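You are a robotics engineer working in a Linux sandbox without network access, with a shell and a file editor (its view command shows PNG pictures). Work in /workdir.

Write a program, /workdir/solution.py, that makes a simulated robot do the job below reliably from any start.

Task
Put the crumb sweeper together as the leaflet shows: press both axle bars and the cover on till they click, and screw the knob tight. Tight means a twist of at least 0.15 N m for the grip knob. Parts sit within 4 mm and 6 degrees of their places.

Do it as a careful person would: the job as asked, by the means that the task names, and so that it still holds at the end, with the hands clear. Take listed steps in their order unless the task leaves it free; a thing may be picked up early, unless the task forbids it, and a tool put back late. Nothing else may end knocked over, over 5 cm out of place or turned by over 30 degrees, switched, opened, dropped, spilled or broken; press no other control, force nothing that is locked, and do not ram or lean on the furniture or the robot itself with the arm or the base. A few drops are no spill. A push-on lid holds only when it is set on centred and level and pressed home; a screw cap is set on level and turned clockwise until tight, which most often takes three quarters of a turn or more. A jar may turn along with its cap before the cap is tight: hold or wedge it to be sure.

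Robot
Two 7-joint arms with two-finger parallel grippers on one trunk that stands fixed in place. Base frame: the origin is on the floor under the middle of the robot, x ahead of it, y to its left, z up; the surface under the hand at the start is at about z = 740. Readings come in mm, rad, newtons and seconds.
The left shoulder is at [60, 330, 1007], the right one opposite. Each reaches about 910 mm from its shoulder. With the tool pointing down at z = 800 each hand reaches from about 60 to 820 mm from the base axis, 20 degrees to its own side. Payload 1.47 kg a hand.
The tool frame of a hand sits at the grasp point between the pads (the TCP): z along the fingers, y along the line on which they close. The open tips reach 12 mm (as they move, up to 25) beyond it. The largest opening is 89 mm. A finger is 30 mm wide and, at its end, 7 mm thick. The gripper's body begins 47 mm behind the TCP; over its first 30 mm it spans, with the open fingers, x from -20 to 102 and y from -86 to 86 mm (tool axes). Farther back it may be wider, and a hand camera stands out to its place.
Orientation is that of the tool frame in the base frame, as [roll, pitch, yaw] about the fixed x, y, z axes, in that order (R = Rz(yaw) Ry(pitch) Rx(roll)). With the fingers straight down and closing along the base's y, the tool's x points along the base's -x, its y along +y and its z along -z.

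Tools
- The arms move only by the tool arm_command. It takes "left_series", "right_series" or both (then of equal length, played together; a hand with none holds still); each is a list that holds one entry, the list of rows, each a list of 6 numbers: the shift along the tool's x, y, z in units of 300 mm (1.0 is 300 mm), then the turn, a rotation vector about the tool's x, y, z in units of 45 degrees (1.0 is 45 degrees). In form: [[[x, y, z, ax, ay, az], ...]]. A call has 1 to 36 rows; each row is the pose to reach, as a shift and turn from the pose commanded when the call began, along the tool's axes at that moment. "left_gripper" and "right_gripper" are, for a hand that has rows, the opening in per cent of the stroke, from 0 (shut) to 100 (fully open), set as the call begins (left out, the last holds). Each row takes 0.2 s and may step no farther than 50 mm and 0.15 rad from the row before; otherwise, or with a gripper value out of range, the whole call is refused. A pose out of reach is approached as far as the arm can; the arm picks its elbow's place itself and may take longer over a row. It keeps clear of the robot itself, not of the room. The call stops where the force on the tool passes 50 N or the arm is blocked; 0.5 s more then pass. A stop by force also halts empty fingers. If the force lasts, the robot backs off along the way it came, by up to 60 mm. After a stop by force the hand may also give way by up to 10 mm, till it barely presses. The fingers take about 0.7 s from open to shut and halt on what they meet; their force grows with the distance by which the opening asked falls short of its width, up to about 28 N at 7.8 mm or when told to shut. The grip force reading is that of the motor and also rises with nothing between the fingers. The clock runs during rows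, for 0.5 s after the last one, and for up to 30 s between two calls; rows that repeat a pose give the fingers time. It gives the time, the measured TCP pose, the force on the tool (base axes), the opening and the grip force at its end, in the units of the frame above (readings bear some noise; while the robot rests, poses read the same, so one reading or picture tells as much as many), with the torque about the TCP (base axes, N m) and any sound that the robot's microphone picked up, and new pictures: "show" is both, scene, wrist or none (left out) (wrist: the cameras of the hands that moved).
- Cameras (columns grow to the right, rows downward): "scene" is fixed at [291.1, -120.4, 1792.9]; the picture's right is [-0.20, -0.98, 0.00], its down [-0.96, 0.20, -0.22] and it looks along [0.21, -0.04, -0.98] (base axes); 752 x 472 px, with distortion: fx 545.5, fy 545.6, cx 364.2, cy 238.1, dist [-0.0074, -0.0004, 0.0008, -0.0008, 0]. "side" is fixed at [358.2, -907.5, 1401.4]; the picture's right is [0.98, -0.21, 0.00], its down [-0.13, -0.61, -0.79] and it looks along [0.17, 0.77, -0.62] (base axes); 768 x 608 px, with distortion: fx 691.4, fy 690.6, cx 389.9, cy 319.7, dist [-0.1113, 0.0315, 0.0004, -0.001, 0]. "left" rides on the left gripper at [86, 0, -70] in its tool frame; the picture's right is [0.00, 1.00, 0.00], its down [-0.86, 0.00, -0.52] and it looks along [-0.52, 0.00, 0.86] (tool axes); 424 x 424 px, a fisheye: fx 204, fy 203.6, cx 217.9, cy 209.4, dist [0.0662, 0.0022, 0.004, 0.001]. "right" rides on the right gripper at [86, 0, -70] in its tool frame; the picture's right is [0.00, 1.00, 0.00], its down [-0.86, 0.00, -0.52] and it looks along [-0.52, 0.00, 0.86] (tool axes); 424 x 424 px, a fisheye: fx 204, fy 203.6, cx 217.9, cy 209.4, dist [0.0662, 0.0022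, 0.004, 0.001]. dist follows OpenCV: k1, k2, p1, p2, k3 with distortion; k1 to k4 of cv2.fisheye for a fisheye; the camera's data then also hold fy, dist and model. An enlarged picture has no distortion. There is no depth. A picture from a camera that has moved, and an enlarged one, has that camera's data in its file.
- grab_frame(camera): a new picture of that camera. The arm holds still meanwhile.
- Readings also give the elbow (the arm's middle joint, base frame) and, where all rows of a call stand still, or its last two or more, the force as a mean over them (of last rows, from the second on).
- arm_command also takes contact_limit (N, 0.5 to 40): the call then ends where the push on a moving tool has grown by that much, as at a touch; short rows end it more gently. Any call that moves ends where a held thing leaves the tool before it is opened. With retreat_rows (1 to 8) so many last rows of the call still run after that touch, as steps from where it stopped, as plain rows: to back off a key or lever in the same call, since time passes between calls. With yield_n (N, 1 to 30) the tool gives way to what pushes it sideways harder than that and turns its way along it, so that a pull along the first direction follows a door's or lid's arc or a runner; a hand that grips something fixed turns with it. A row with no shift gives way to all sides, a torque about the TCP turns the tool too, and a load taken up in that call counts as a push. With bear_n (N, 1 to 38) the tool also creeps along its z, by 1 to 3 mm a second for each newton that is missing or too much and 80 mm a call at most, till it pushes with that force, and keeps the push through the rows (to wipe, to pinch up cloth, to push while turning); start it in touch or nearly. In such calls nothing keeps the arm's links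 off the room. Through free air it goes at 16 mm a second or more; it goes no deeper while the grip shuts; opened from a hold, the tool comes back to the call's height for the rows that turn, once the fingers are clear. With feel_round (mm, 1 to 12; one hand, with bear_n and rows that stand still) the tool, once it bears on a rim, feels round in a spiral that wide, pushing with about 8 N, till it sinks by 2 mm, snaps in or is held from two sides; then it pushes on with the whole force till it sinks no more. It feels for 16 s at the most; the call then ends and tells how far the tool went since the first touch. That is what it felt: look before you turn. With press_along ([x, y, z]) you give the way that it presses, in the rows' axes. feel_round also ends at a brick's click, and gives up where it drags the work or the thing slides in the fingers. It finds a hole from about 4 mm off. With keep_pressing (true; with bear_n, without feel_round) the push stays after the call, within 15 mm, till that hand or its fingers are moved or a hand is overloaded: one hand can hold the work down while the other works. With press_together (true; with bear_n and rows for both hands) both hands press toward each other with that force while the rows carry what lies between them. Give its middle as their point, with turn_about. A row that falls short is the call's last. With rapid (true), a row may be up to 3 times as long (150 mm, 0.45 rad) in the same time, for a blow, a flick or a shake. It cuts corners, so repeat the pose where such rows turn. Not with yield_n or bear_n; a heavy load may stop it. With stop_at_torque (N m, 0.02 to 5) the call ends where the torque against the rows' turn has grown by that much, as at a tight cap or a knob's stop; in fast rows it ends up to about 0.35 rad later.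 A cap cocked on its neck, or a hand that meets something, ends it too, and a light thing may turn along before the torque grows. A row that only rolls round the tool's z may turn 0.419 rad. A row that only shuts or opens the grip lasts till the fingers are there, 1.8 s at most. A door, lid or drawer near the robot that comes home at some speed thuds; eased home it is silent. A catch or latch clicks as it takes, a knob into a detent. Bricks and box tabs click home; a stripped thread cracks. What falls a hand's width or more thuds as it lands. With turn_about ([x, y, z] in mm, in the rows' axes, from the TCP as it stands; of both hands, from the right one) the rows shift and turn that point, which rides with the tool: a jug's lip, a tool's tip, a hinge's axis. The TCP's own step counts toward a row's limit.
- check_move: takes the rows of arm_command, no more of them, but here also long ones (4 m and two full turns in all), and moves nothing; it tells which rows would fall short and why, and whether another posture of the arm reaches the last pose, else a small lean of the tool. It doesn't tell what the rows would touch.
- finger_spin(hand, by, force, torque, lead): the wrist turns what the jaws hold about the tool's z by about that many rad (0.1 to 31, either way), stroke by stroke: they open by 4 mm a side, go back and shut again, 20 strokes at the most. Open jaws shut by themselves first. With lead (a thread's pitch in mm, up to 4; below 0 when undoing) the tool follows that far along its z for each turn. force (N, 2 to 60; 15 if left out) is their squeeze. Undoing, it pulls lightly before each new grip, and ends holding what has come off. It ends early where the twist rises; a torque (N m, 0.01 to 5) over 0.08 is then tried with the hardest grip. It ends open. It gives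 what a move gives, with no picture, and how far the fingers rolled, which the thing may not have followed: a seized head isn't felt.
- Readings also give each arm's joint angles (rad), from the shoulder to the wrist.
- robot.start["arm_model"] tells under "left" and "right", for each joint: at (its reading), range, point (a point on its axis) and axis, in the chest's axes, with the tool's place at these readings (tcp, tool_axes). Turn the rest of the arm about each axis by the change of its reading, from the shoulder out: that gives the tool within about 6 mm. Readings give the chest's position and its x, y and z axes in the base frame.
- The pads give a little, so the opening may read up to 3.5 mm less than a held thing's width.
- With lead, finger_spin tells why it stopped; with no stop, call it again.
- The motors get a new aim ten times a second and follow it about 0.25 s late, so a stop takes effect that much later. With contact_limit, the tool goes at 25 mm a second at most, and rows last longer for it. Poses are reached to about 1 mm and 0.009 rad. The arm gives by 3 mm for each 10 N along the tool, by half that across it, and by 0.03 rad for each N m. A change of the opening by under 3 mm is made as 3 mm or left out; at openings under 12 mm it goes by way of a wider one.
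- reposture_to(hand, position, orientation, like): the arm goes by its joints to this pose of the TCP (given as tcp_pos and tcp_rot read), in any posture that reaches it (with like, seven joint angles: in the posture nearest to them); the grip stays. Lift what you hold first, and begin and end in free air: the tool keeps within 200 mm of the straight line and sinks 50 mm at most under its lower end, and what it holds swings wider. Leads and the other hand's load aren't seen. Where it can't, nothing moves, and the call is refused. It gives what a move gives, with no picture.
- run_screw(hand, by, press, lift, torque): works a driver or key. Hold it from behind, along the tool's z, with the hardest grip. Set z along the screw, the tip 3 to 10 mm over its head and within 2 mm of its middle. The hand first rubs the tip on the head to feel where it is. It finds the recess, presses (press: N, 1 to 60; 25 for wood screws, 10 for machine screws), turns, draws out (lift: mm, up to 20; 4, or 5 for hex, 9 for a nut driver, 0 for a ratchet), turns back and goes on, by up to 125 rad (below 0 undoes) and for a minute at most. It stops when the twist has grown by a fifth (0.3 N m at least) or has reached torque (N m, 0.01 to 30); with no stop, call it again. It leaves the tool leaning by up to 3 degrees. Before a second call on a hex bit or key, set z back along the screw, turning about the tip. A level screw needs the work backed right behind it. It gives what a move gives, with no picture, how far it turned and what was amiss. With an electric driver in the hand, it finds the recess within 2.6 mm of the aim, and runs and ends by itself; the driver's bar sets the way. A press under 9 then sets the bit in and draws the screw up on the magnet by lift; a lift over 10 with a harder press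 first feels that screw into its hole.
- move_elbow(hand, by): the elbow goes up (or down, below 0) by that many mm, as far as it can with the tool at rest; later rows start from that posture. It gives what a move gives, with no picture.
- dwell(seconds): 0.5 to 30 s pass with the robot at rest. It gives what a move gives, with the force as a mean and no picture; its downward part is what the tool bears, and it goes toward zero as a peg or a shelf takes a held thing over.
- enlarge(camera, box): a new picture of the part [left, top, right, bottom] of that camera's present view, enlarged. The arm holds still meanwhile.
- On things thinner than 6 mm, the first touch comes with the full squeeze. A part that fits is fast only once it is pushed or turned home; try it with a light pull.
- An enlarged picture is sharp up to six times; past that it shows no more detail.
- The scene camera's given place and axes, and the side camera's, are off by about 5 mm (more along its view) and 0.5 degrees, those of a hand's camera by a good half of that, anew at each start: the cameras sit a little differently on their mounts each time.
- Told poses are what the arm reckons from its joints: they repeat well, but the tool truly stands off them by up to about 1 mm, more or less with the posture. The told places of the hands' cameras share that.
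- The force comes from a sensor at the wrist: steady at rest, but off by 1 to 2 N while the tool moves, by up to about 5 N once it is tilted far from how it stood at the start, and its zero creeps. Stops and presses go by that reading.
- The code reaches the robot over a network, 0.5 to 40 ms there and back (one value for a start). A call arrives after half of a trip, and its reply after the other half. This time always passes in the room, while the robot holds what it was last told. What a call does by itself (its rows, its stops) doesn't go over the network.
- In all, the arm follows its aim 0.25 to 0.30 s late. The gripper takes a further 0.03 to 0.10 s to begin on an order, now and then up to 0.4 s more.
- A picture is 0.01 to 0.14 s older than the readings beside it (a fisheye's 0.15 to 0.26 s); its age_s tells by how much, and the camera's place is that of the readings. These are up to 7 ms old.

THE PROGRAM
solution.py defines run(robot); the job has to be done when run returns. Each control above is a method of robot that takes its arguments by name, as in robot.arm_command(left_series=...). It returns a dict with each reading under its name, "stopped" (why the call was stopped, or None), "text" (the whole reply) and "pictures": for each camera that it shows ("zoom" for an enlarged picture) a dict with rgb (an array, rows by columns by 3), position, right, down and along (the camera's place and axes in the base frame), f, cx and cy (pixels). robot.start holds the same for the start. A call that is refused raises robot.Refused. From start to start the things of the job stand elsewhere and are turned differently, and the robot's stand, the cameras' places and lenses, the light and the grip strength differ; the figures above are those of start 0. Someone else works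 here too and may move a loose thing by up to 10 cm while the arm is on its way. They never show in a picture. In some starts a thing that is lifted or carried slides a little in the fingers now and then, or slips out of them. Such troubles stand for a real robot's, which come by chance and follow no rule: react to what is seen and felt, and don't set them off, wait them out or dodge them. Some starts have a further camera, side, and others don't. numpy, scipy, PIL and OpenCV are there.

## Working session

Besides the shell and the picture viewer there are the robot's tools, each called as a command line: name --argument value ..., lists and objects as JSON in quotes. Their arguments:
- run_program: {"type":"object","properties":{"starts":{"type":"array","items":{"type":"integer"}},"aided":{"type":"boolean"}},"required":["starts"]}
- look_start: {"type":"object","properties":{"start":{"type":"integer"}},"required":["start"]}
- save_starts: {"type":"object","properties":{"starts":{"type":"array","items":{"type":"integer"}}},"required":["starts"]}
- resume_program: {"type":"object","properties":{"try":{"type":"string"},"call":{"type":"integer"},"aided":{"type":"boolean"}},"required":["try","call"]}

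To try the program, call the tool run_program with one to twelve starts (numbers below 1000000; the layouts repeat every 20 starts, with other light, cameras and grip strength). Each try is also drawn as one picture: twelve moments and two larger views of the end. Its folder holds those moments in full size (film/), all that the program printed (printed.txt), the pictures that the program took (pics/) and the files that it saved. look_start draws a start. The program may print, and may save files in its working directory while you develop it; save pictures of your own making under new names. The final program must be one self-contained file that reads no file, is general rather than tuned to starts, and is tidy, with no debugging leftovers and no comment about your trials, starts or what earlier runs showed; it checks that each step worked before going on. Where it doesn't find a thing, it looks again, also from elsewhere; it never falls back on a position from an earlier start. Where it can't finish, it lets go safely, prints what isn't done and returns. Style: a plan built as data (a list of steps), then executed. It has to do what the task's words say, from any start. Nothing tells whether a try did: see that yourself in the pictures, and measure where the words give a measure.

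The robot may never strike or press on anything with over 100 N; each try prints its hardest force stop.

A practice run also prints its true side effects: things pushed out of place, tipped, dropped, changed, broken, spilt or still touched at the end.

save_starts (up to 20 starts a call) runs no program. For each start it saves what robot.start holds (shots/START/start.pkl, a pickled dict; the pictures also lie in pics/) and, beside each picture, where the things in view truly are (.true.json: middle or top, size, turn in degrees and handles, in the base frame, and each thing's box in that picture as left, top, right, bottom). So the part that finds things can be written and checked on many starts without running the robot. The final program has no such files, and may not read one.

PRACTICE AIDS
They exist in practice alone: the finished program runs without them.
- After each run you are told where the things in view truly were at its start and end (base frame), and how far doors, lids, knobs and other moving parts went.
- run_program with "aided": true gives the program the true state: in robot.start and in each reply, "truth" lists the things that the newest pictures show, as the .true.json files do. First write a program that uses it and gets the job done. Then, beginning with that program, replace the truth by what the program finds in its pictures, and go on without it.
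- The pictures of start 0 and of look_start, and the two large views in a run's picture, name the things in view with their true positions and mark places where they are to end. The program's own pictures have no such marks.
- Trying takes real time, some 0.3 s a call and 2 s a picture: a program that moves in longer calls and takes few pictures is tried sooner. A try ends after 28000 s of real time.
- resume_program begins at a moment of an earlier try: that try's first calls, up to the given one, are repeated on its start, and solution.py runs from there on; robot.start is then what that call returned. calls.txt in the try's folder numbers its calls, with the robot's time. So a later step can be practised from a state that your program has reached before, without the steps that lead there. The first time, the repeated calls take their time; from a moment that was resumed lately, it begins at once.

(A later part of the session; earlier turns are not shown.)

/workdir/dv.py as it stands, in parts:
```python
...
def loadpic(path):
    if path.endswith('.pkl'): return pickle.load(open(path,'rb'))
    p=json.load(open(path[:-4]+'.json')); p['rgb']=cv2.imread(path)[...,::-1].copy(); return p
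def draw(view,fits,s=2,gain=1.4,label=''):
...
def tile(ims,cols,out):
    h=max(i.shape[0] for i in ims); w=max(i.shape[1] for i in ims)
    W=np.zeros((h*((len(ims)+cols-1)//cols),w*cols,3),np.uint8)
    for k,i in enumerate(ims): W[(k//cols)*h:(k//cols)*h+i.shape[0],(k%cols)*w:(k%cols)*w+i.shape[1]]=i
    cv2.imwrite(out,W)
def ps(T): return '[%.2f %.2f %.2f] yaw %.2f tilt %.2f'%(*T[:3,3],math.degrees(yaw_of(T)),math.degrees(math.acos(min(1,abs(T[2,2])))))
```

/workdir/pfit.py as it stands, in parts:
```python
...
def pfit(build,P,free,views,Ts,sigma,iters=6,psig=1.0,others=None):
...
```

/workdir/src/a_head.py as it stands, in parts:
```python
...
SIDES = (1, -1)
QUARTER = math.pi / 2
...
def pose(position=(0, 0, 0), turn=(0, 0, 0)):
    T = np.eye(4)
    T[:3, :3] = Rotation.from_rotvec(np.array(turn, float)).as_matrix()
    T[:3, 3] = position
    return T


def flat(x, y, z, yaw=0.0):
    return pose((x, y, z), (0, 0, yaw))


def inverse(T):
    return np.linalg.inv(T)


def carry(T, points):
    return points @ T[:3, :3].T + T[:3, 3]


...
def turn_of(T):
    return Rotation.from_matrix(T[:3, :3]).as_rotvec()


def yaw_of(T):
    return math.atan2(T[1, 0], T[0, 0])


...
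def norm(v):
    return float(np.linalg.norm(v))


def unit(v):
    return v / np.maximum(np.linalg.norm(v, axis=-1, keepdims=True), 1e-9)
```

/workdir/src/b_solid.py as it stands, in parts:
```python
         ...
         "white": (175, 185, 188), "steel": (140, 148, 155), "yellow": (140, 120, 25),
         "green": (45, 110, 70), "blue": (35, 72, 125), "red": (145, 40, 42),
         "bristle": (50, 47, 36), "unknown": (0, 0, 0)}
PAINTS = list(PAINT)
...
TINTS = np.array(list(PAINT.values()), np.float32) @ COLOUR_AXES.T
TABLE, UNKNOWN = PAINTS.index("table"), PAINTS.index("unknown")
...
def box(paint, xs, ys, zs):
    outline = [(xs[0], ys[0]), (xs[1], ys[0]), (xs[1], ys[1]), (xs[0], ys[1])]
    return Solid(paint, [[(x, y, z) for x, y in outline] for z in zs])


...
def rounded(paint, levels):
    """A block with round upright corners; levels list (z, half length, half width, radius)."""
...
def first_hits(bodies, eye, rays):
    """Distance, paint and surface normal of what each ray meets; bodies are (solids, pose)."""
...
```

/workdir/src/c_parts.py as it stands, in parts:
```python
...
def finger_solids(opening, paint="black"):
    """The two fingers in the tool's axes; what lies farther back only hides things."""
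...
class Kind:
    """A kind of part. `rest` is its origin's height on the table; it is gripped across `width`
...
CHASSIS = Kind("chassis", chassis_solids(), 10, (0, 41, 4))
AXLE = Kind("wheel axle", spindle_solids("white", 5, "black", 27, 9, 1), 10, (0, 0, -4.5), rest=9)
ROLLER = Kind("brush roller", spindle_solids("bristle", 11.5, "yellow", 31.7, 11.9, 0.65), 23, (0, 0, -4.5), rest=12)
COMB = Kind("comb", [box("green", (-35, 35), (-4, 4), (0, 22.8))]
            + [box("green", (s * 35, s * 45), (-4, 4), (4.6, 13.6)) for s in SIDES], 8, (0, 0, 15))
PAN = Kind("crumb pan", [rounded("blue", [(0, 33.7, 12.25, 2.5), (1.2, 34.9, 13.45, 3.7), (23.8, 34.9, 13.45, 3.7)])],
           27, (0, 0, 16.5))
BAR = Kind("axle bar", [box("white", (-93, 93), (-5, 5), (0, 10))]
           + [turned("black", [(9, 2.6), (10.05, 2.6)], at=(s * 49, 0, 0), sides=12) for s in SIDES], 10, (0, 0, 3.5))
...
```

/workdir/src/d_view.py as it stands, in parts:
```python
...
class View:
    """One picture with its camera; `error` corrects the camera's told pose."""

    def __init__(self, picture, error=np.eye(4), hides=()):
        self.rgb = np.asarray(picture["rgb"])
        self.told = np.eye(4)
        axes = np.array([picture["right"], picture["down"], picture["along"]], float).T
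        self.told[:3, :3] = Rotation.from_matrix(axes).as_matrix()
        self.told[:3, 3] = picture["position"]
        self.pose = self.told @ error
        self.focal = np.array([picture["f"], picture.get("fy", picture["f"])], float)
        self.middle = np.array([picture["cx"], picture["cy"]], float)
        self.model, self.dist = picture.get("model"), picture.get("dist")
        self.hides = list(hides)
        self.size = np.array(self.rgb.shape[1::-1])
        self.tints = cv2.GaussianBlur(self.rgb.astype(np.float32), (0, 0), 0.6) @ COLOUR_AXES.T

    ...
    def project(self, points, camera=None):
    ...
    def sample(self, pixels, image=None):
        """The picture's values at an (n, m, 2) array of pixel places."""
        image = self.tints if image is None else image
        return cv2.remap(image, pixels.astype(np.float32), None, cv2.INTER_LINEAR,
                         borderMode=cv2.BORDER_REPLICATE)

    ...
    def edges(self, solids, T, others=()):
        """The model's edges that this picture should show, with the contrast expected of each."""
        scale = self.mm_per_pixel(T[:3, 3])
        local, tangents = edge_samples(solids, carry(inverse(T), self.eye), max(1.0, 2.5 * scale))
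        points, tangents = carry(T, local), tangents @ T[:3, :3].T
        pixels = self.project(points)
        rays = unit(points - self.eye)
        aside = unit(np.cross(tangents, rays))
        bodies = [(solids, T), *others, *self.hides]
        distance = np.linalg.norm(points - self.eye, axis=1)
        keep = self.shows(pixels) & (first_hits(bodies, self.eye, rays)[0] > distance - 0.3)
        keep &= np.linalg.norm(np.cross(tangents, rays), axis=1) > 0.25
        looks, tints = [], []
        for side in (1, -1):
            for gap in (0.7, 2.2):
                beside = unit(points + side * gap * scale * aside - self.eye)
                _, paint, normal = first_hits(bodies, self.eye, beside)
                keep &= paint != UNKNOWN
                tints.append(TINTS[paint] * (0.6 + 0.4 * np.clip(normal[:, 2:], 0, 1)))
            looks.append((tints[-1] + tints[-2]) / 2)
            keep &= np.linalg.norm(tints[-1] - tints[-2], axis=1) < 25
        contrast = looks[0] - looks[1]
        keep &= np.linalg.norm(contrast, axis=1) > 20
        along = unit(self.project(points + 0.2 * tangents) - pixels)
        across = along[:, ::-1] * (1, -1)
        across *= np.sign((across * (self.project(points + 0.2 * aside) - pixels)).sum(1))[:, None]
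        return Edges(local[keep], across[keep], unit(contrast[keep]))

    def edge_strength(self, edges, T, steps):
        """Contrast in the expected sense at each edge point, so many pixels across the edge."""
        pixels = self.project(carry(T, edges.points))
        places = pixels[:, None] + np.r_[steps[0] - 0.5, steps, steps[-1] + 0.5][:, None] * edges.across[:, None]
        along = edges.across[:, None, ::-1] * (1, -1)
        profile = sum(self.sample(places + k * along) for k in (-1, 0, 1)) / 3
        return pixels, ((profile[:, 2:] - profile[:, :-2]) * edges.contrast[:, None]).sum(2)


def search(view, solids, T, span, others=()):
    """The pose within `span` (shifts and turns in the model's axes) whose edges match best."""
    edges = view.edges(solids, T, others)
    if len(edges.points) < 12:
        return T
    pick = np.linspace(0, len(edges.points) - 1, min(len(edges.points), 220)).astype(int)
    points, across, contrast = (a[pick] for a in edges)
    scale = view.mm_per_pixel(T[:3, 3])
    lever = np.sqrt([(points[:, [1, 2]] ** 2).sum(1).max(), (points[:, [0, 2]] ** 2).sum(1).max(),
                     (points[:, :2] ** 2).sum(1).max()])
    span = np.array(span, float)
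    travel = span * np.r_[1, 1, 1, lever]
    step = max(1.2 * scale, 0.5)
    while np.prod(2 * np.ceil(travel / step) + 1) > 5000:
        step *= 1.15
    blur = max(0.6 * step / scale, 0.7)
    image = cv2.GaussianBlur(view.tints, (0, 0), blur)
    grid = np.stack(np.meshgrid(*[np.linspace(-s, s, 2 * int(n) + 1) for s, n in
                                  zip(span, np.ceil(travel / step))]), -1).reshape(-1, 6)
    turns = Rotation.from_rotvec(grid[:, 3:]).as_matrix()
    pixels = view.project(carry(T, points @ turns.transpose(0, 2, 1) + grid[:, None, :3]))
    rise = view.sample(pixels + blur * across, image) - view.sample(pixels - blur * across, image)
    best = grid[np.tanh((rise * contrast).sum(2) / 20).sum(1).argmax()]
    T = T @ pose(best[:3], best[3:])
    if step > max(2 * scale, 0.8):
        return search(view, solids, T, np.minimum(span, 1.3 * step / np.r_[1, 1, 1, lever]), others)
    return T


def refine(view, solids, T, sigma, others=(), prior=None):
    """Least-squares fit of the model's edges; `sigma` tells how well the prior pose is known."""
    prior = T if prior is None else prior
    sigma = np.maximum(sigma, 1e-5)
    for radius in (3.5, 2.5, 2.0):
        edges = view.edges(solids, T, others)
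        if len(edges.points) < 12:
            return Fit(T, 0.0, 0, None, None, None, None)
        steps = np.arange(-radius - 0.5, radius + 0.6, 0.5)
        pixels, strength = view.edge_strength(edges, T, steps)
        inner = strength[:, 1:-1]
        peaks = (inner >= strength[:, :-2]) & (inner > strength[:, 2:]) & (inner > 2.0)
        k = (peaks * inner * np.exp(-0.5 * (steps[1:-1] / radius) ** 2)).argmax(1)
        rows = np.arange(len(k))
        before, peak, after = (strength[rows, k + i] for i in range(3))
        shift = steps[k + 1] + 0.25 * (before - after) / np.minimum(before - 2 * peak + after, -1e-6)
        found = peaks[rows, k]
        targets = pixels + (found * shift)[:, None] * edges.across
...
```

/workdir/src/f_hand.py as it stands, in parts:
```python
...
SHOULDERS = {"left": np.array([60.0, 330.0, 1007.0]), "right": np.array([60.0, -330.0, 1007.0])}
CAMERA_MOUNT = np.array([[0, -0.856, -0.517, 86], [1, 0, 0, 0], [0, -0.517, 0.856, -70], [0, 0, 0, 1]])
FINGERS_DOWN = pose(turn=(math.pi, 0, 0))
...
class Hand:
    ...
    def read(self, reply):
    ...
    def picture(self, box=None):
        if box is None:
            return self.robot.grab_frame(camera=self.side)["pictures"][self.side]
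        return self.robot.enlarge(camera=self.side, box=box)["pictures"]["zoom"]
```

View /workdir/v/a.png

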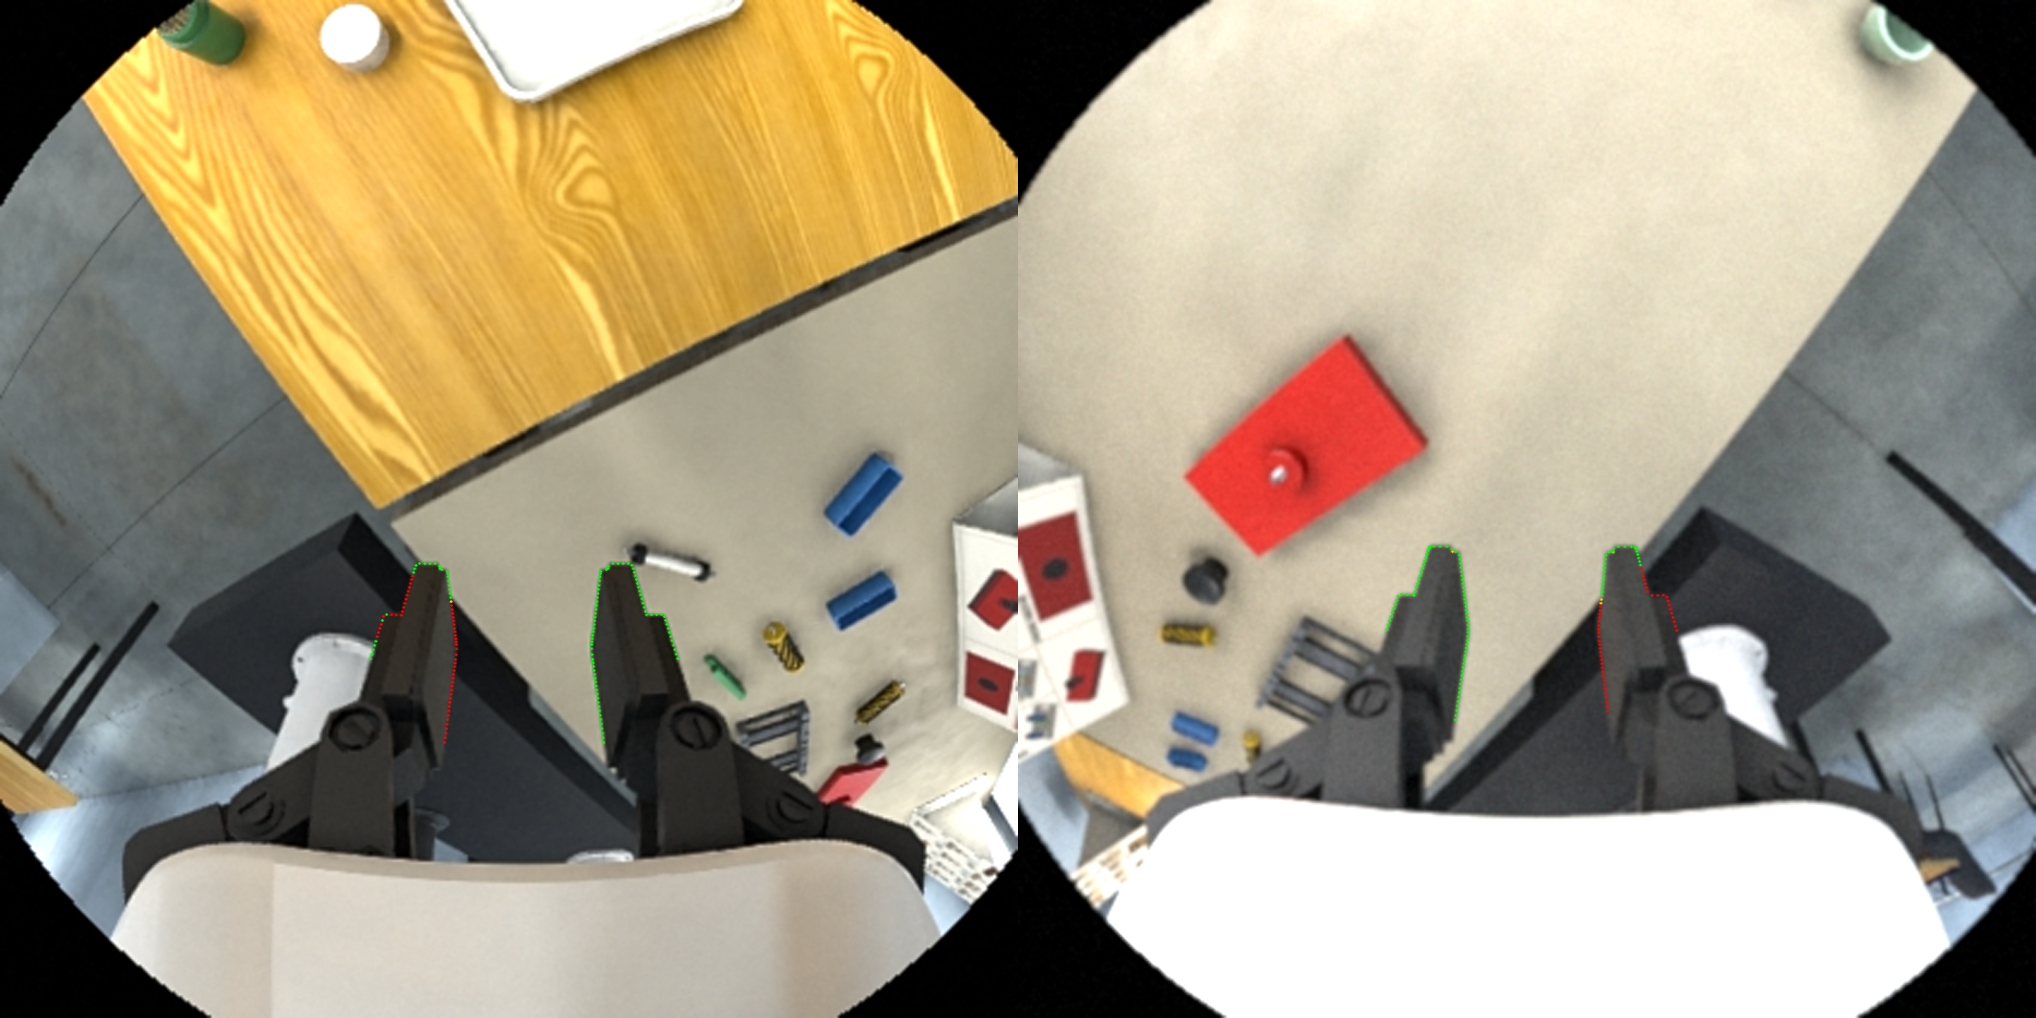

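```bash
cd /workdir; python3 - <<'E'
p='/workdir/src/d_view.py'; s=open(p).read()
a=s.index('    """One picture with'); b=s.index('        self.focal')
s=s[:a]+'''    """One picture with its camera, which stands where it is told to unless `camera` is given."""

    def __init__(self, picture, camera=None, hides=()):
        self.rgb = np.asarray(picture["rgb"])
        if camera is None:
            axes = np.array([picture["right"], picture["down"], picture["along"]], float).T
            camera = pose(picture["position"], Rotation.from_matrix(axes).as_rotvec())
        self.pose = camera
'''+s[b:]
open(p,'w').write(s)
p='/workdir/src/f_hand.py'; s=open(p).read()
s=s.replace("CAMERA_MOUNT = np.array([[0, -0.856, -0.517, 86], [1, 0, 0, 0], [0, -0.517, 0.856, -70], [0, 0, 0, 1]])","CAMERA_MOUNT = pose((86, 0, -70), (0, -0.5437, 0)) @ pose(turn=(0, 0, QUARTER))")
open(p,'w').write(s)
p='/workdir/src/b_solid.py'; s=open(p).read()
s=s.replace('"blue": (35, 72, 125), ','"blue": (35, 72, 125), "navy": (18, 40, 75),\n         ')
s=s.replace('(145, 40, 42),\n         "bristle"','(145, 40, 42), "bristle"')
open(p,'w').write(s)
E
cat > m13.py <<'E'
exec(open('dv.py').read())
K=[AXLE,AXLE,ROLLER,ROLLER,COMB,PAN,PAN,BAR,BAR]; side='rllrrllll'; mounts={}
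def ld(n,t): return loadpic(f'runs/009_start9/p{n}_{t}.pkl')
p=ld(0,'a'); print(np.degrees(turn_of(inverse(CAMERA_MOUNT)@inverse(p['tcp'])@View(p).pose)))
for n in range(9):
    p=ld(n,'a'); v=View(p,p['tcp']@CAMERA_MOUNT); S=finger_solids(p['open'])
    f=refine(v,S,search(v,S,p['tcp'],[10,8,10,0,0,0]),np.array([5,5,5,.003,.003,.003]),prior=p['tcp'])
    M=inverse(f.pose)@v.pose; mounts.setdefault(side[n],[]).append(M); print(n,side[n],p['open'],M[:3,3],np.degrees(turn_of(inverse(CAMERA_MOUNT)@M)),round(f.support,2))
mount={s:mounts[s][0] for s in mounts}
pickle.dump(mount,open('mount9.pkl','wb'))
Q=QUARTER
seats=[flat(77,0,9.1,Q),flat(-77,0,9.1,Q),flat(19,0,12.3,Q),flat(-19,0,12.3,Q),flat(0,0,6.4,Q),flat(48,0,3,Q),flat(-48,0,3,Q),flat(0,41,20),flat(0,-41,20)]
C0=flat(428.2,-85.3,740,math.radians(-97.2))
for n in range(7):
    p=ld(n,'c'); out=[]
    for cam in (p['tcp']@mount[side[n]], View(p).pose@inverse(CAMERA_MOUNT)@mount[side[n]]):
        v=View(p,cam,[(finger_solids(p['open'],'unknown'),p['tcp'])]); oth=[(K[i].solids,C0@seats[i]) for i in range(n+1)]
        f=refine(v,CHASSIS.solids,search(v,CHASSIS.solids,C0,[4,4,0,0,0,.02],oth),np.array([3,3,2,.01,.01,.05]),oth); out.append(ps(f.pose)+' %.2f'%f.support+str(np.degrees(turn_of(inverse(p['tcp'])@f.pose@FINGERS_DOWN@flat(0,0,0,-yaw_of(inverse(p['tcp'])@f.pose@FINGERS_DOWN)))[:2])))
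    print(n,side[n],*out,sep=' | ')
E
python3 m13.py
```

```text
[ 0.04 -0.06 -0.07]
0 r 29.7 [ 84.38   2.23 -72.15] [ 0.    0.05 -0.01] 1.0
1 l 29.9 [ 84.65  -0.13 -65.86] [-0.    0.1  -0.01] 1.0
2 l 42.5 [ 85.31  -0.08 -66.84] [-0.    0.08  0.03] 1.0
3 r 42.5 [ 84.52   2.25 -72.37] [-0.    0.03  0.09] 0.91
4 r 27.5 [ 84.5    2.24 -72.41] [-0.01  0.03  0.01] 0.92
5 l 47.3 [ 85.14  -0.09 -66.65] [-0.    0.09  0.04] 1.0
6 l 46.9 [ 85.19  -0.11 -66.7 ] [-0.    0.09  0.03] 1.0
7 l 28.8 [ 84.68  -0.09 -65.92] [ 0.    0.08 -0.01] 0.99
8 l 29.9 [ 85.02  -0.14 -66.29] [-0.    0.11 -0.  ] 1.0
0 | r | [428.88 -84.93 739.77] yaw -97.23 tilt 0.39 0.80[ 0.01 -0.19] | [429.67 -84.62 740.48] yaw -97.21 tilt 0.33 0.80[-0.01 -0.26]
1 | l | [427.88 -86.02 740.19] yaw -97.27 tilt 0.30 0.84[-0.04  0.01] | [428.46 -84.98 740.24] yaw -97.26 tilt 0.30 0.85[-0.02  0.02]
2 | l | [428.09 -85.70 740.20] yaw -96.96 tilt 0.44 0.80[-0.   -0.94] | [428.62 -84.43 740.35] yaw -97.02 tilt 0.42 0.78[-0.07 -0.99]
3 | r | [428.84 -84.95 739.40] yaw -97.19 tilt 0.67 0.79[-0.25 -0.94] | [429.56 -85.19 739.91] yaw -97.19 tilt 0.67 0.78[-0.15 -0.96]
4 | r | [428.60 -85.85 739.81] yaw -96.69 tilt 0.74 0.81[-0.19 -3.67] | [429.61 -85.60 740.17] yaw -96.67 tilt 0.74 0.80[-0.17 -3.68]
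5 | l | [427.83 -85.18 740.66] yaw -96.73 tilt 0.39 0.83[-0.15  0.47] | [428.65 -84.26 740.94] yaw -96.71 tilt 0.32 0.81[-0.35  0.43]
6 | l | [427.42 -85.35 740.66] yaw -96.71 tilt 0.45 0.80[-0.68 -0.87] | [428.03 -84.09 740.49] yaw -96.64 tilt 0.34 0.84[-0.86 -1.  ]
```

```bash
cd /workdir; cat > m14.py <<'E'
exec(open('dv.py').read()); exec(open('pfit.py').read())
import re
K=[AXLE,AXLE,ROLLER,ROLLER,COMB,PAN,PAN,BAR,BAR]; side='rllrrllll'; mount=pickle.load(open('mount9.pkl','rb'))
def ld(n,t): return loadpic(f'runs/009_start9/p{n}_{t}.pkl')
def vw(n,t):
    p=ld(n,t); return View(p,p['tcp']@mount[side[n]],[(finger_solids(p['open'],'unknown'),p['tcp'])]),p
log=open('runs/009_start9/log.txt').read()
num=r'(-?[\d.]+)'
loose=[flat(*map(float,m[:3]),math.radians(float(m[3]))) for m in re.findall(rf'fit loose \[{num} {num} {num}\] yaw {num}',log)]
shut=[flat(*map(float,m[:3]),math.radians(float(m[3])))@FINGERS_DOWN for m in re.findall(rf'shut \w+ \[{num} {num} {num}\] yaw {num}',log)]
Q=QUARTER
seats=[flat(77,0,9.1,Q),flat(-77,0,9.1,Q),flat(19,0,12.3,Q),flat(-19,0,12.3,Q),flat(0,0,6.4,Q),flat(48,0,3,Q),flat(-48,0,3,Q),flat(0,41,20),flat(0,-41,20)]
C0=flat(428.2,-85.3,740,math.radians(-97.2))
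def pan(p): return [rounded('blue',[(0,p['x']-p['c'],p['y']-p['c'],2.5),(p['c'],p['x'],p['y'],3.7),(p['H'],p['x'],p['y'],3.7)]),rounded('navy',[(p['H']-1,p['xi'],p['yi'],2),(p['H']+.05,p['xi'],p['yi'],2)])]
PP=dict(x=34.9,y=13.45,c=1.2,H=23.8,xi=32.9,yi=11.45)
PAN.solids=pan(PP)
if __name__=='__main__':
  ims=[]
  for n in range(9):
    k=K[n]; v,p=vw(n,'a'); P=flat(*loose[n][:2,3],740+k.rest,yaw_of(loose[n]))
    f=refine(v,k.solids,search(v,k.solids,P,[3,3,0,0,0,.02]),np.array([5,5,.01,.001,.001,.1])); g0=inverse(shut[n])@f.pose
    out=['%s pre %s %.2f'%(k.name,g0[:3,3],f.support)]
    for t in('b0','b1'):
        v,p=vw(n,t); oth=[(CHASSIS.solids,C0)]+[(K[i].solids,C0@seats[i]) for i in range(n)]
        U=p['tcp']@g0
        g=refine(v,k.solids,U,np.array([3,1,.01,.001,.001,.01]),oth); g2=refine(v,k.solids,U,np.array([3,1,3,.001,.001,.01]),oth)
        out.append('%s %.2f (free z %s %.2f)'%((inverse(p['tcp'])@g.pose)[:2,3],g.support,(inverse(p['tcp'])@g2.pose)[[0,2],3],g2.support))
        if t=='b0' and n in (1,3,4,5,6,7): ims.append(draw(v,[g],3,1.5)[420:1040,400:900])
    print(n,*out,sep=' | ')
  tile(ims,3,'v/a.png')
E
python3 m14.py
```

```text
0 | wheel axle pre [ 1.04 -1.57 20.7 ] 0.93 | [ 0.88 -0.07] 0.79 (free z [ 0.49 21.34] 0.79) | [ 0.92 -0.39] 0.59 (free z [ 0.88 20.74] 0.61)
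1 | wheel axle pre [ 1.24  1.58 20.3 ] 0.91 | [1.14 0.09] 0.84 (free z [ 1.19 20.23] 0.83) | [1.14 0.12] 0.66 (free z [ 1.13 20.31] 0.66)
2 | brush roller pre [ 2.58  0.57 20.5 ] 0.90 | [ 1.57 -0.03] 0.81 (free z [ 1.67 20.35] 0.81) | [ 1.63 -0.03] 0.80 (free z [ 1.51 20.63] 0.79)
3 | brush roller pre [ 0.76 -1.52 21.1 ] 0.87 | [ 0.87 -0.01] 0.66 (free z [-0.42 22.9 ] 0.72) | [0.87 0.06] 0.66 (free z [-0.36 22.86] 0.71)
4 | comb pre [ 0.43 -0.61 40.2 ] 0.46 | [ 1.55 -0.21] 0.62 (free z [ 0.77 40.87] 0.57) | [1.38 0.43] 0.57 (free z [ 1.27 40.32] 0.54)
5 | crumb pan pre [ 0.34  2.6  40.4 ] 0.90 | [1.64 1.85] 0.37 (free z [-0.94 44.62] 0.43) | [1.59 1.45] 0.37 (free z [-2.23 46.63] 0.55)
6 | crumb pan pre [-1.6  -0.19 42.1 ] 0.93 | [-0.44  0.04] 0.62 (free z [ 0.01 41.32] 0.60) | [-0.49  0.12] 0.65 (free z [-0.53 42.14] 0.64)
7 | axle bar pre [ 1.57  0.91 28.4 ] 1.00 | [1.44 0.06] 1.00 (free z [ 1.45 28.35] 1.00) | [1.62 0.03] 1.00 (free z [ 1.89 27.97] 0.99)
8 | axle bar pre [ 2.32  1.46 28.5 ] 1.00 | [1.95 0.03] 1.00 (free z [ 1.84 28.75] 1.00) | [1.91 0.03] 1.00 (free z [ 1.85 28.67] 1.00)
```

View /workdir/v/a.png

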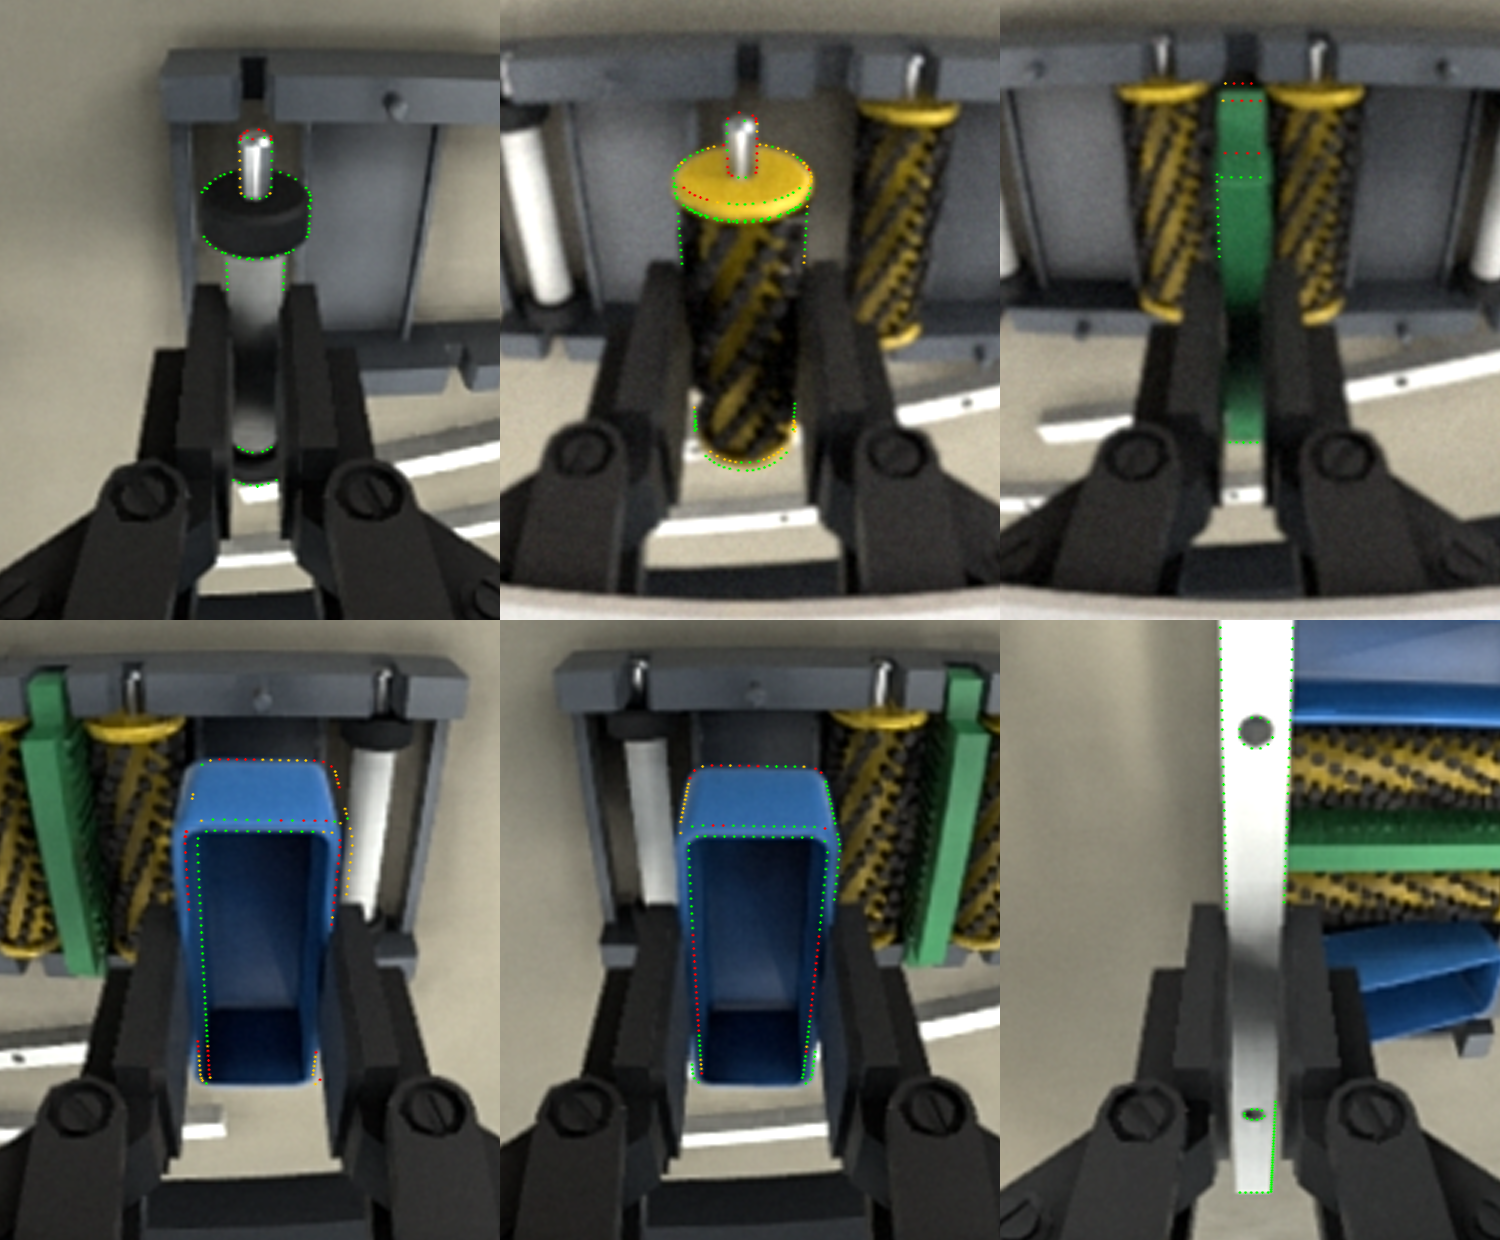

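```bash
cd /workdir; cat > m15.py <<'E'
__name__='x'; exec(open('m14.py').read())
cal=pickle.load(open('cal.pkl','rb'))
def old(f,side):
    p=loadpic(f); return View(p,View(p).pose@cal[7,side])
def gather(ns):
    V,T,O=[],[],[]
    for n in ns:
        k=K[n]; v,p=vw(n,'a'); P=flat(*loose[n][:2,3],740+k.rest,yaw_of(loose[n]))
        f=refine(v,k.solids,search(v,k.solids,P,[3,3,0,0,0,.02]),np.array([5,5,.01,.001,.001,.1])); g0=inverse(shut[n])@f.pose
        V.append(v);T.append(f.pose);O.append([])
        g0=pose((g0[0,3],0,g0[2,3]))@FINGERS_DOWN
        for t in('b0','b1'):
            v,p=vw(n,t); V.append(v); T.append(p['tcp']@g0); O.append([(CHASSIS.solids,C0)]+[(K[i].solids,C0@seats[i]) for i in range(n)])
    return V,T,O
ims=[]
def pan(p): return [rounded('blue',[(0,p['x0']-p['c'],p['y0']-p['c'],2.5),(p['c'],p['x0'],p['y0'],3.7),(p['H']-p['ct'],p['x'],p['y'],3.7),(p['H'],p['x']-p['ct'],p['y']-p['ct'],3.2)]),rounded('navy',[(p['H']-1,p['xi'],p['yi'],2),(p['H']+.05,p['xi'],p['yi'],2)])]
PP=dict(x0=34.5,y0=13.2,x=34.9,y=13.45,c=1.2,H=24,xi=32.9,yi=11.45,ct=.5)
V,T,O=gather([5,6])
for f in sorted(glob.glob('runs/005_start7/pan_*.pkl')):
    v=old(f,'right'); V.append(v); T.append(search(v,pan(PP),flat(571,-81,740,math.radians(135)),[2,2,0,0,0,.02])); O.append([])
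P,fits=pfit(pan,PP,[k for k in PP if k!='H'],V,T,np.array([1,.5,.2,.002,.002,.02]),iters=6,psig=.3,others=O)
print([ (inverse(t)@f.pose)[:3,3] for t,f in zip(T,fits)])
ims+=[draw(V[i],[fits[i]],3,1.5)[420:1040,400:900] for i in (0,1)]+[draw(V[6],[fits[6]],1.2,1.5),draw(V[8],[fits[8]],1.2,1.5)]
def comb(p): return [box('green',(-p['a'],p['a']),(-p['w'],p['w']),(0,p['H']))]+[box('green',(s*p['a'],s*p['L']),(-p['w'],p['w']),(p['z0'],p['z1'])) for s in(1,-1)]
PP=dict(a=35,w=4,H=22.8,L=44.5,z0=5.5,z1=13.6)
V,T,O=gather([4])
for f in sorted(glob.glob('runs/005_start7/comb_143*.pkl')):
    v=old(f,'left'); V.append(v); T.append(search(v,comb(PP),flat(566,378,740,math.radians(143)),[2,2,0,0,0,.02])); O.append([])
P,fits=pfit(comb,PP,list(PP),V,T,np.array([1,.5,.2,.002,.002,.02]),iters=6,psig=.5,others=O)
print([ (inverse(t)@f.pose)[:3,3] for t,f in zip(T,fits)])
ims+=[draw(V[i],[fits[i]],3,1.5)[420:1040,400:900] for i in (0,1,2)]+[draw(V[3],[fits[3]],1.2,1.5)]
tile(ims,4,'v/a.png')
E
python3 m15.py
```

```text
x0=34.30(0.04)  y0=13.25(0.02)  x=35.07(0.03)  y=13.47(0.01)  c=1.14(0.04)  xi=33.25(0.02)  yi=11.76(0.01)  ct=0.45(0.02)
    [567.10 158.05 739.98] yaw 6.85 tilt 0.00 0.79 28
    [422.79 -133.71 782.14] yaw -6.70 tilt 0.60 0.66 149
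    [419.30 -132.30 766.94] yaw -8.10 tilt 1.09 0.61 160
    [582.59 291.92 739.98] yaw 30.59 tilt 0.00 0.75 28
    [431.70 -35.91 784.55] yaw -8.43 tilt 0.21 0.61 160
    [435.06 -37.02 771.92] yaw -7.65 tilt 1.37 0.62 167
    [570.40 -81.09 740.22] yaw 134.85 tilt 0.07 0.8 436
    [570.18 -80.65 740.02] yaw 134.82 tilt 0.01 0.91 279
    [569.41 -81.97 739.99] yaw 134.72 tilt 0.19 0.73 398
    [569.95 -82.07 740.03] yaw 134.73 tilt 0.03 0.96 319
[array([ 0.4 ,  0.15, -0.02]), array([ 1.03,  0.14, -0.08]), array([ 1.01,  0.09, -0.04]), array([ 0.4 , -0.04, -0.02]), array([ 0.73,  0.03, -0.05]), array([ 0.74, -0.05, -0.07]), array([ 0.36, -0.01,  0.22]), array([ 0.32, -0.17,  0.02]), array([-0.06,  0.31, -0.01]), array([-0.02, -0.  ,  0.03])]
a=34.80(0.08)  w=4.04(0.01)  H=22.84(0.16)  L=44.85(0.07)  z0=5.48(0.25)  z1=13.25(0.17)
    [408.71 132.62 740.02] yaw 102.52 tilt 0.01 0.46 92
    [429.26 -86.65 786.07] yaw -6.92 tilt 0.53 0.61 33
    [427.48 -85.69 763.47] yaw -7.65 tilt 3.89 0.51 55
    [566.57 377.90 740.00] yaw 143.45 tilt 0.02 0.7 205
    [566.24 376.72 739.99] yaw 143.42 tilt 0.11 0.78 311
[array([ 0.13, -0.03,  0.02]), array([ 0.87, -0.01, -0.04]), array([ 0.85, -0.18, -0.01]), array([-0.02, -0.27,  0.  ]), array([ 0.03, -0.12, -0.01])]
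```

View /workdir/v/a.png

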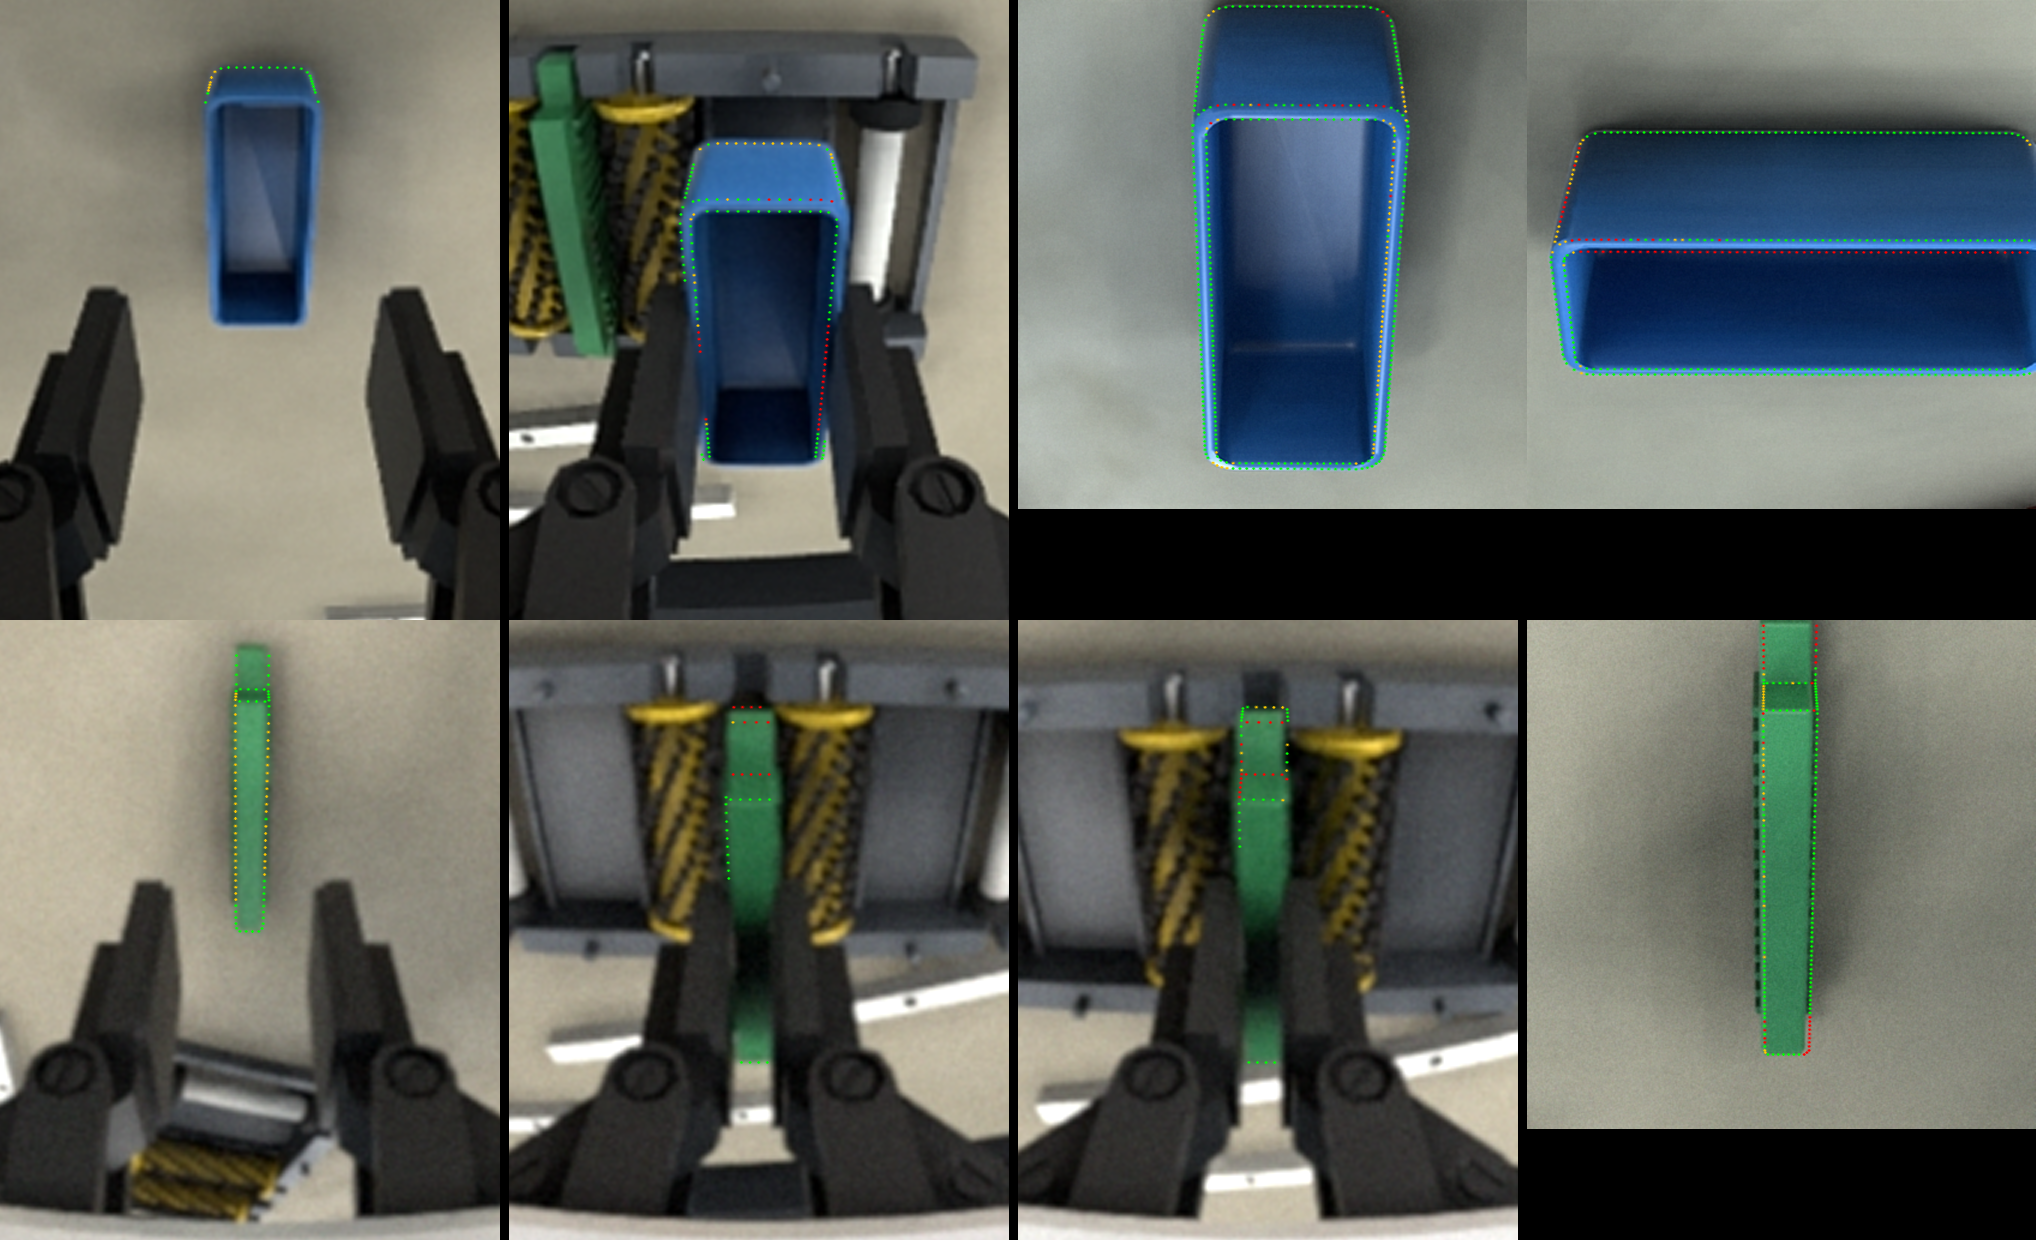

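```bash
cd /workdir; python3 - <<'E'
p='/workdir/src/d_view.py'; s=open(p).read()
a=s.index('        looks, tints = [], []'); b=s.index('        along = unit(self.project(points + 0.2 * tangents)')
s=s[:a]+'''        tints = []
        for gap in (2.2, 0.7, -0.7, -2.2):
            _, paint, normal = first_hits(bodies, self.eye, unit(points + gap * scale * aside - self.eye))
            keep &= paint != UNKNOWN
            tints.append(TINTS[paint] * (0.6 + 0.4 * np.clip(normal[:, 2:], 0, 1)))
        contrast = tints[1] - tints[2]
        before, own, after = np.linalg.norm(np.diff(tints, axis=0), axis=2)
        keep &= (own > 20) & (np.maximum(before, after) < np.maximum(25, 0.55 * own))
'''+s[b:]
a=s.index('    def edge_strength'); b=s.index('def search')
s=s[:a]+'''    def edge_strength(self, edges, T, steps, adapt):
        """Contrast in the expected sense at each edge point, so many pixels across the edge;
        with `adapt`, the colours found beside the edge correct that sense."""
        pixels = self.project(carry(T, edges.points))
        places = pixels[:, None] + np.r_[steps[0] - 0.5, steps, steps[-1] + 0.5][:, None] * edges.across[:, None]
        along = edges.across[:, None, ::-1] * (1, -1)
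        profile = sum(self.sample(places + k * along) for k in (-1, 0, 1)) / 3
        sense = edges.contrast
        if adapt:
            seen = unit((profile[:, -3] - profile[:, 2]) * (1, 0.4, 0.4))
            sense = np.where((unit(profile[:, -3] - profile[:, 2]) * sense).sum(1, keepdims=True) > 0.2, seen, sense)
        return pixels, ((profile[:, 2:] - profile[:, :-2]) * sense[:, None]).sum(2)


'''+s[b:]
s=s.replace("view.edge_strength(edges, T, steps)","view.edge_strength(edges, T, steps, adapt=radius < 2.5)")
open(p,'w').write(s)
p='/workdir/src/c_parts.py'; s=open(p).read()
a=s.index('COMB = Kind'); b=s.index('BAR = Kind')
s=s[:a]+'''COMB = Kind("comb", [box("green", (-34.9, 34.9), (-4, 4), (0, 22.8)), box("green", (-31, 31), (-4.6, 4.6), (1.5, 14.5))]
            + [box("green", (s * 34.9, s * 44.7), (-4, 4), (5.3, 13.4)) for s in SIDES], 8, (0, 0, 15))
PAN = Kind("crumb pan", [rounded("blue", [(0, 33.2, 12.1, 2.5), (1.2, 34.3, 13.25, 3.7), (23.5, 35, 13.5, 3.7),
                                          (24, 34.6, 13, 3.2)]),
                         rounded("navy", [(23, 33.2, 11.75, 2), (24.05, 33.2, 11.75, 2)])], 27, (0, 0, 16.5))
'''+s[b:]
open(p,'w').write(s)
s=open('m14.py').read()
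s=s.replace("PAN.solids=pan(PP)\n","").replace("        U=p['tcp']@g0\n","        U=p['tcp']@pose((g0[0,3],0,g0[2,3]))@FINGERS_DOWN\n")
open('m14.py','w').write(s)
E
python3 m14.py
```

```text
0 | wheel axle pre [ 1.03 -1.55 20.7 ] 0.93 | [0.9  0.08] 0.77 (free z [ 0.48 21.33] 0.78) | [ 0.94 -0.08] 0.62 (free z [ 0.92 20.75] 0.63)
1 | wheel axle pre [ 1.24  1.58 20.3 ] 0.91 | [1.15 0.03] 0.83 (free z [ 1.22 20.2 ] 0.83) | [1.17 0.05] 0.65 (free z [ 1.22 20.24] 0.65)
2 | brush roller pre [ 2.53  0.62 20.5 ] 0.93 | [ 1.54 -0.03] 0.82 (free z [ 1.02 21.28] 0.82) | [ 1.6  -0.02] 0.80 (free z [ 1.4  20.79] 0.81)
3 | brush roller pre [ 0.81 -1.49 21.1 ] 0.86 | [0.79 0.08] 0.71 (free z [-0.34 22.93] 0.77) | [0.84 0.13] 0.69 (free z [-0.46 23.06] 0.70)
4 | comb pre [ 0.57 -0.93 40.2 ] 0.96 | [1.27 0.86] 0.55 (free z [ 1.1  40.45] 0.51) | [ 1.33 -0.26] 0.48 (free z [ 1.57 39.75] 0.49)
5 | crumb pan pre [ 1.23  2.13 40.4 ] 0.82 | [ 1.48 -0.02] 0.60 (free z [ 0.89 41.43] 0.61) | [ 1.39 -0.  ] 0.56 (free z [ 0.82 41.37] 0.64)
6 | crumb pan pre [-0.71 -0.17 42.1 ] 0.79 | [-0.62  0.11] 0.61 (free z [-0.94 42.57] 0.62) | [-0.67  0.09] 0.62 (free z [-0.9  42.48] 0.61)
7 | axle bar pre [ 1.57  0.91 28.4 ] 1.00 | [1.44 0.06] 1.00 (free z [ 1.44 28.36] 1.00) | [1.43 0.03] 1.00 (free z [ 1.44 28.36] 1.00)
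8 | axle bar pre [ 2.32  1.46 28.5 ] 1.00 | [1.95 0.02] 1.00 (free z [ 1.83 28.75] 1.00) | [1.9  0.03] 1.00 (free z [ 1.85 28.66] 1.00)
```

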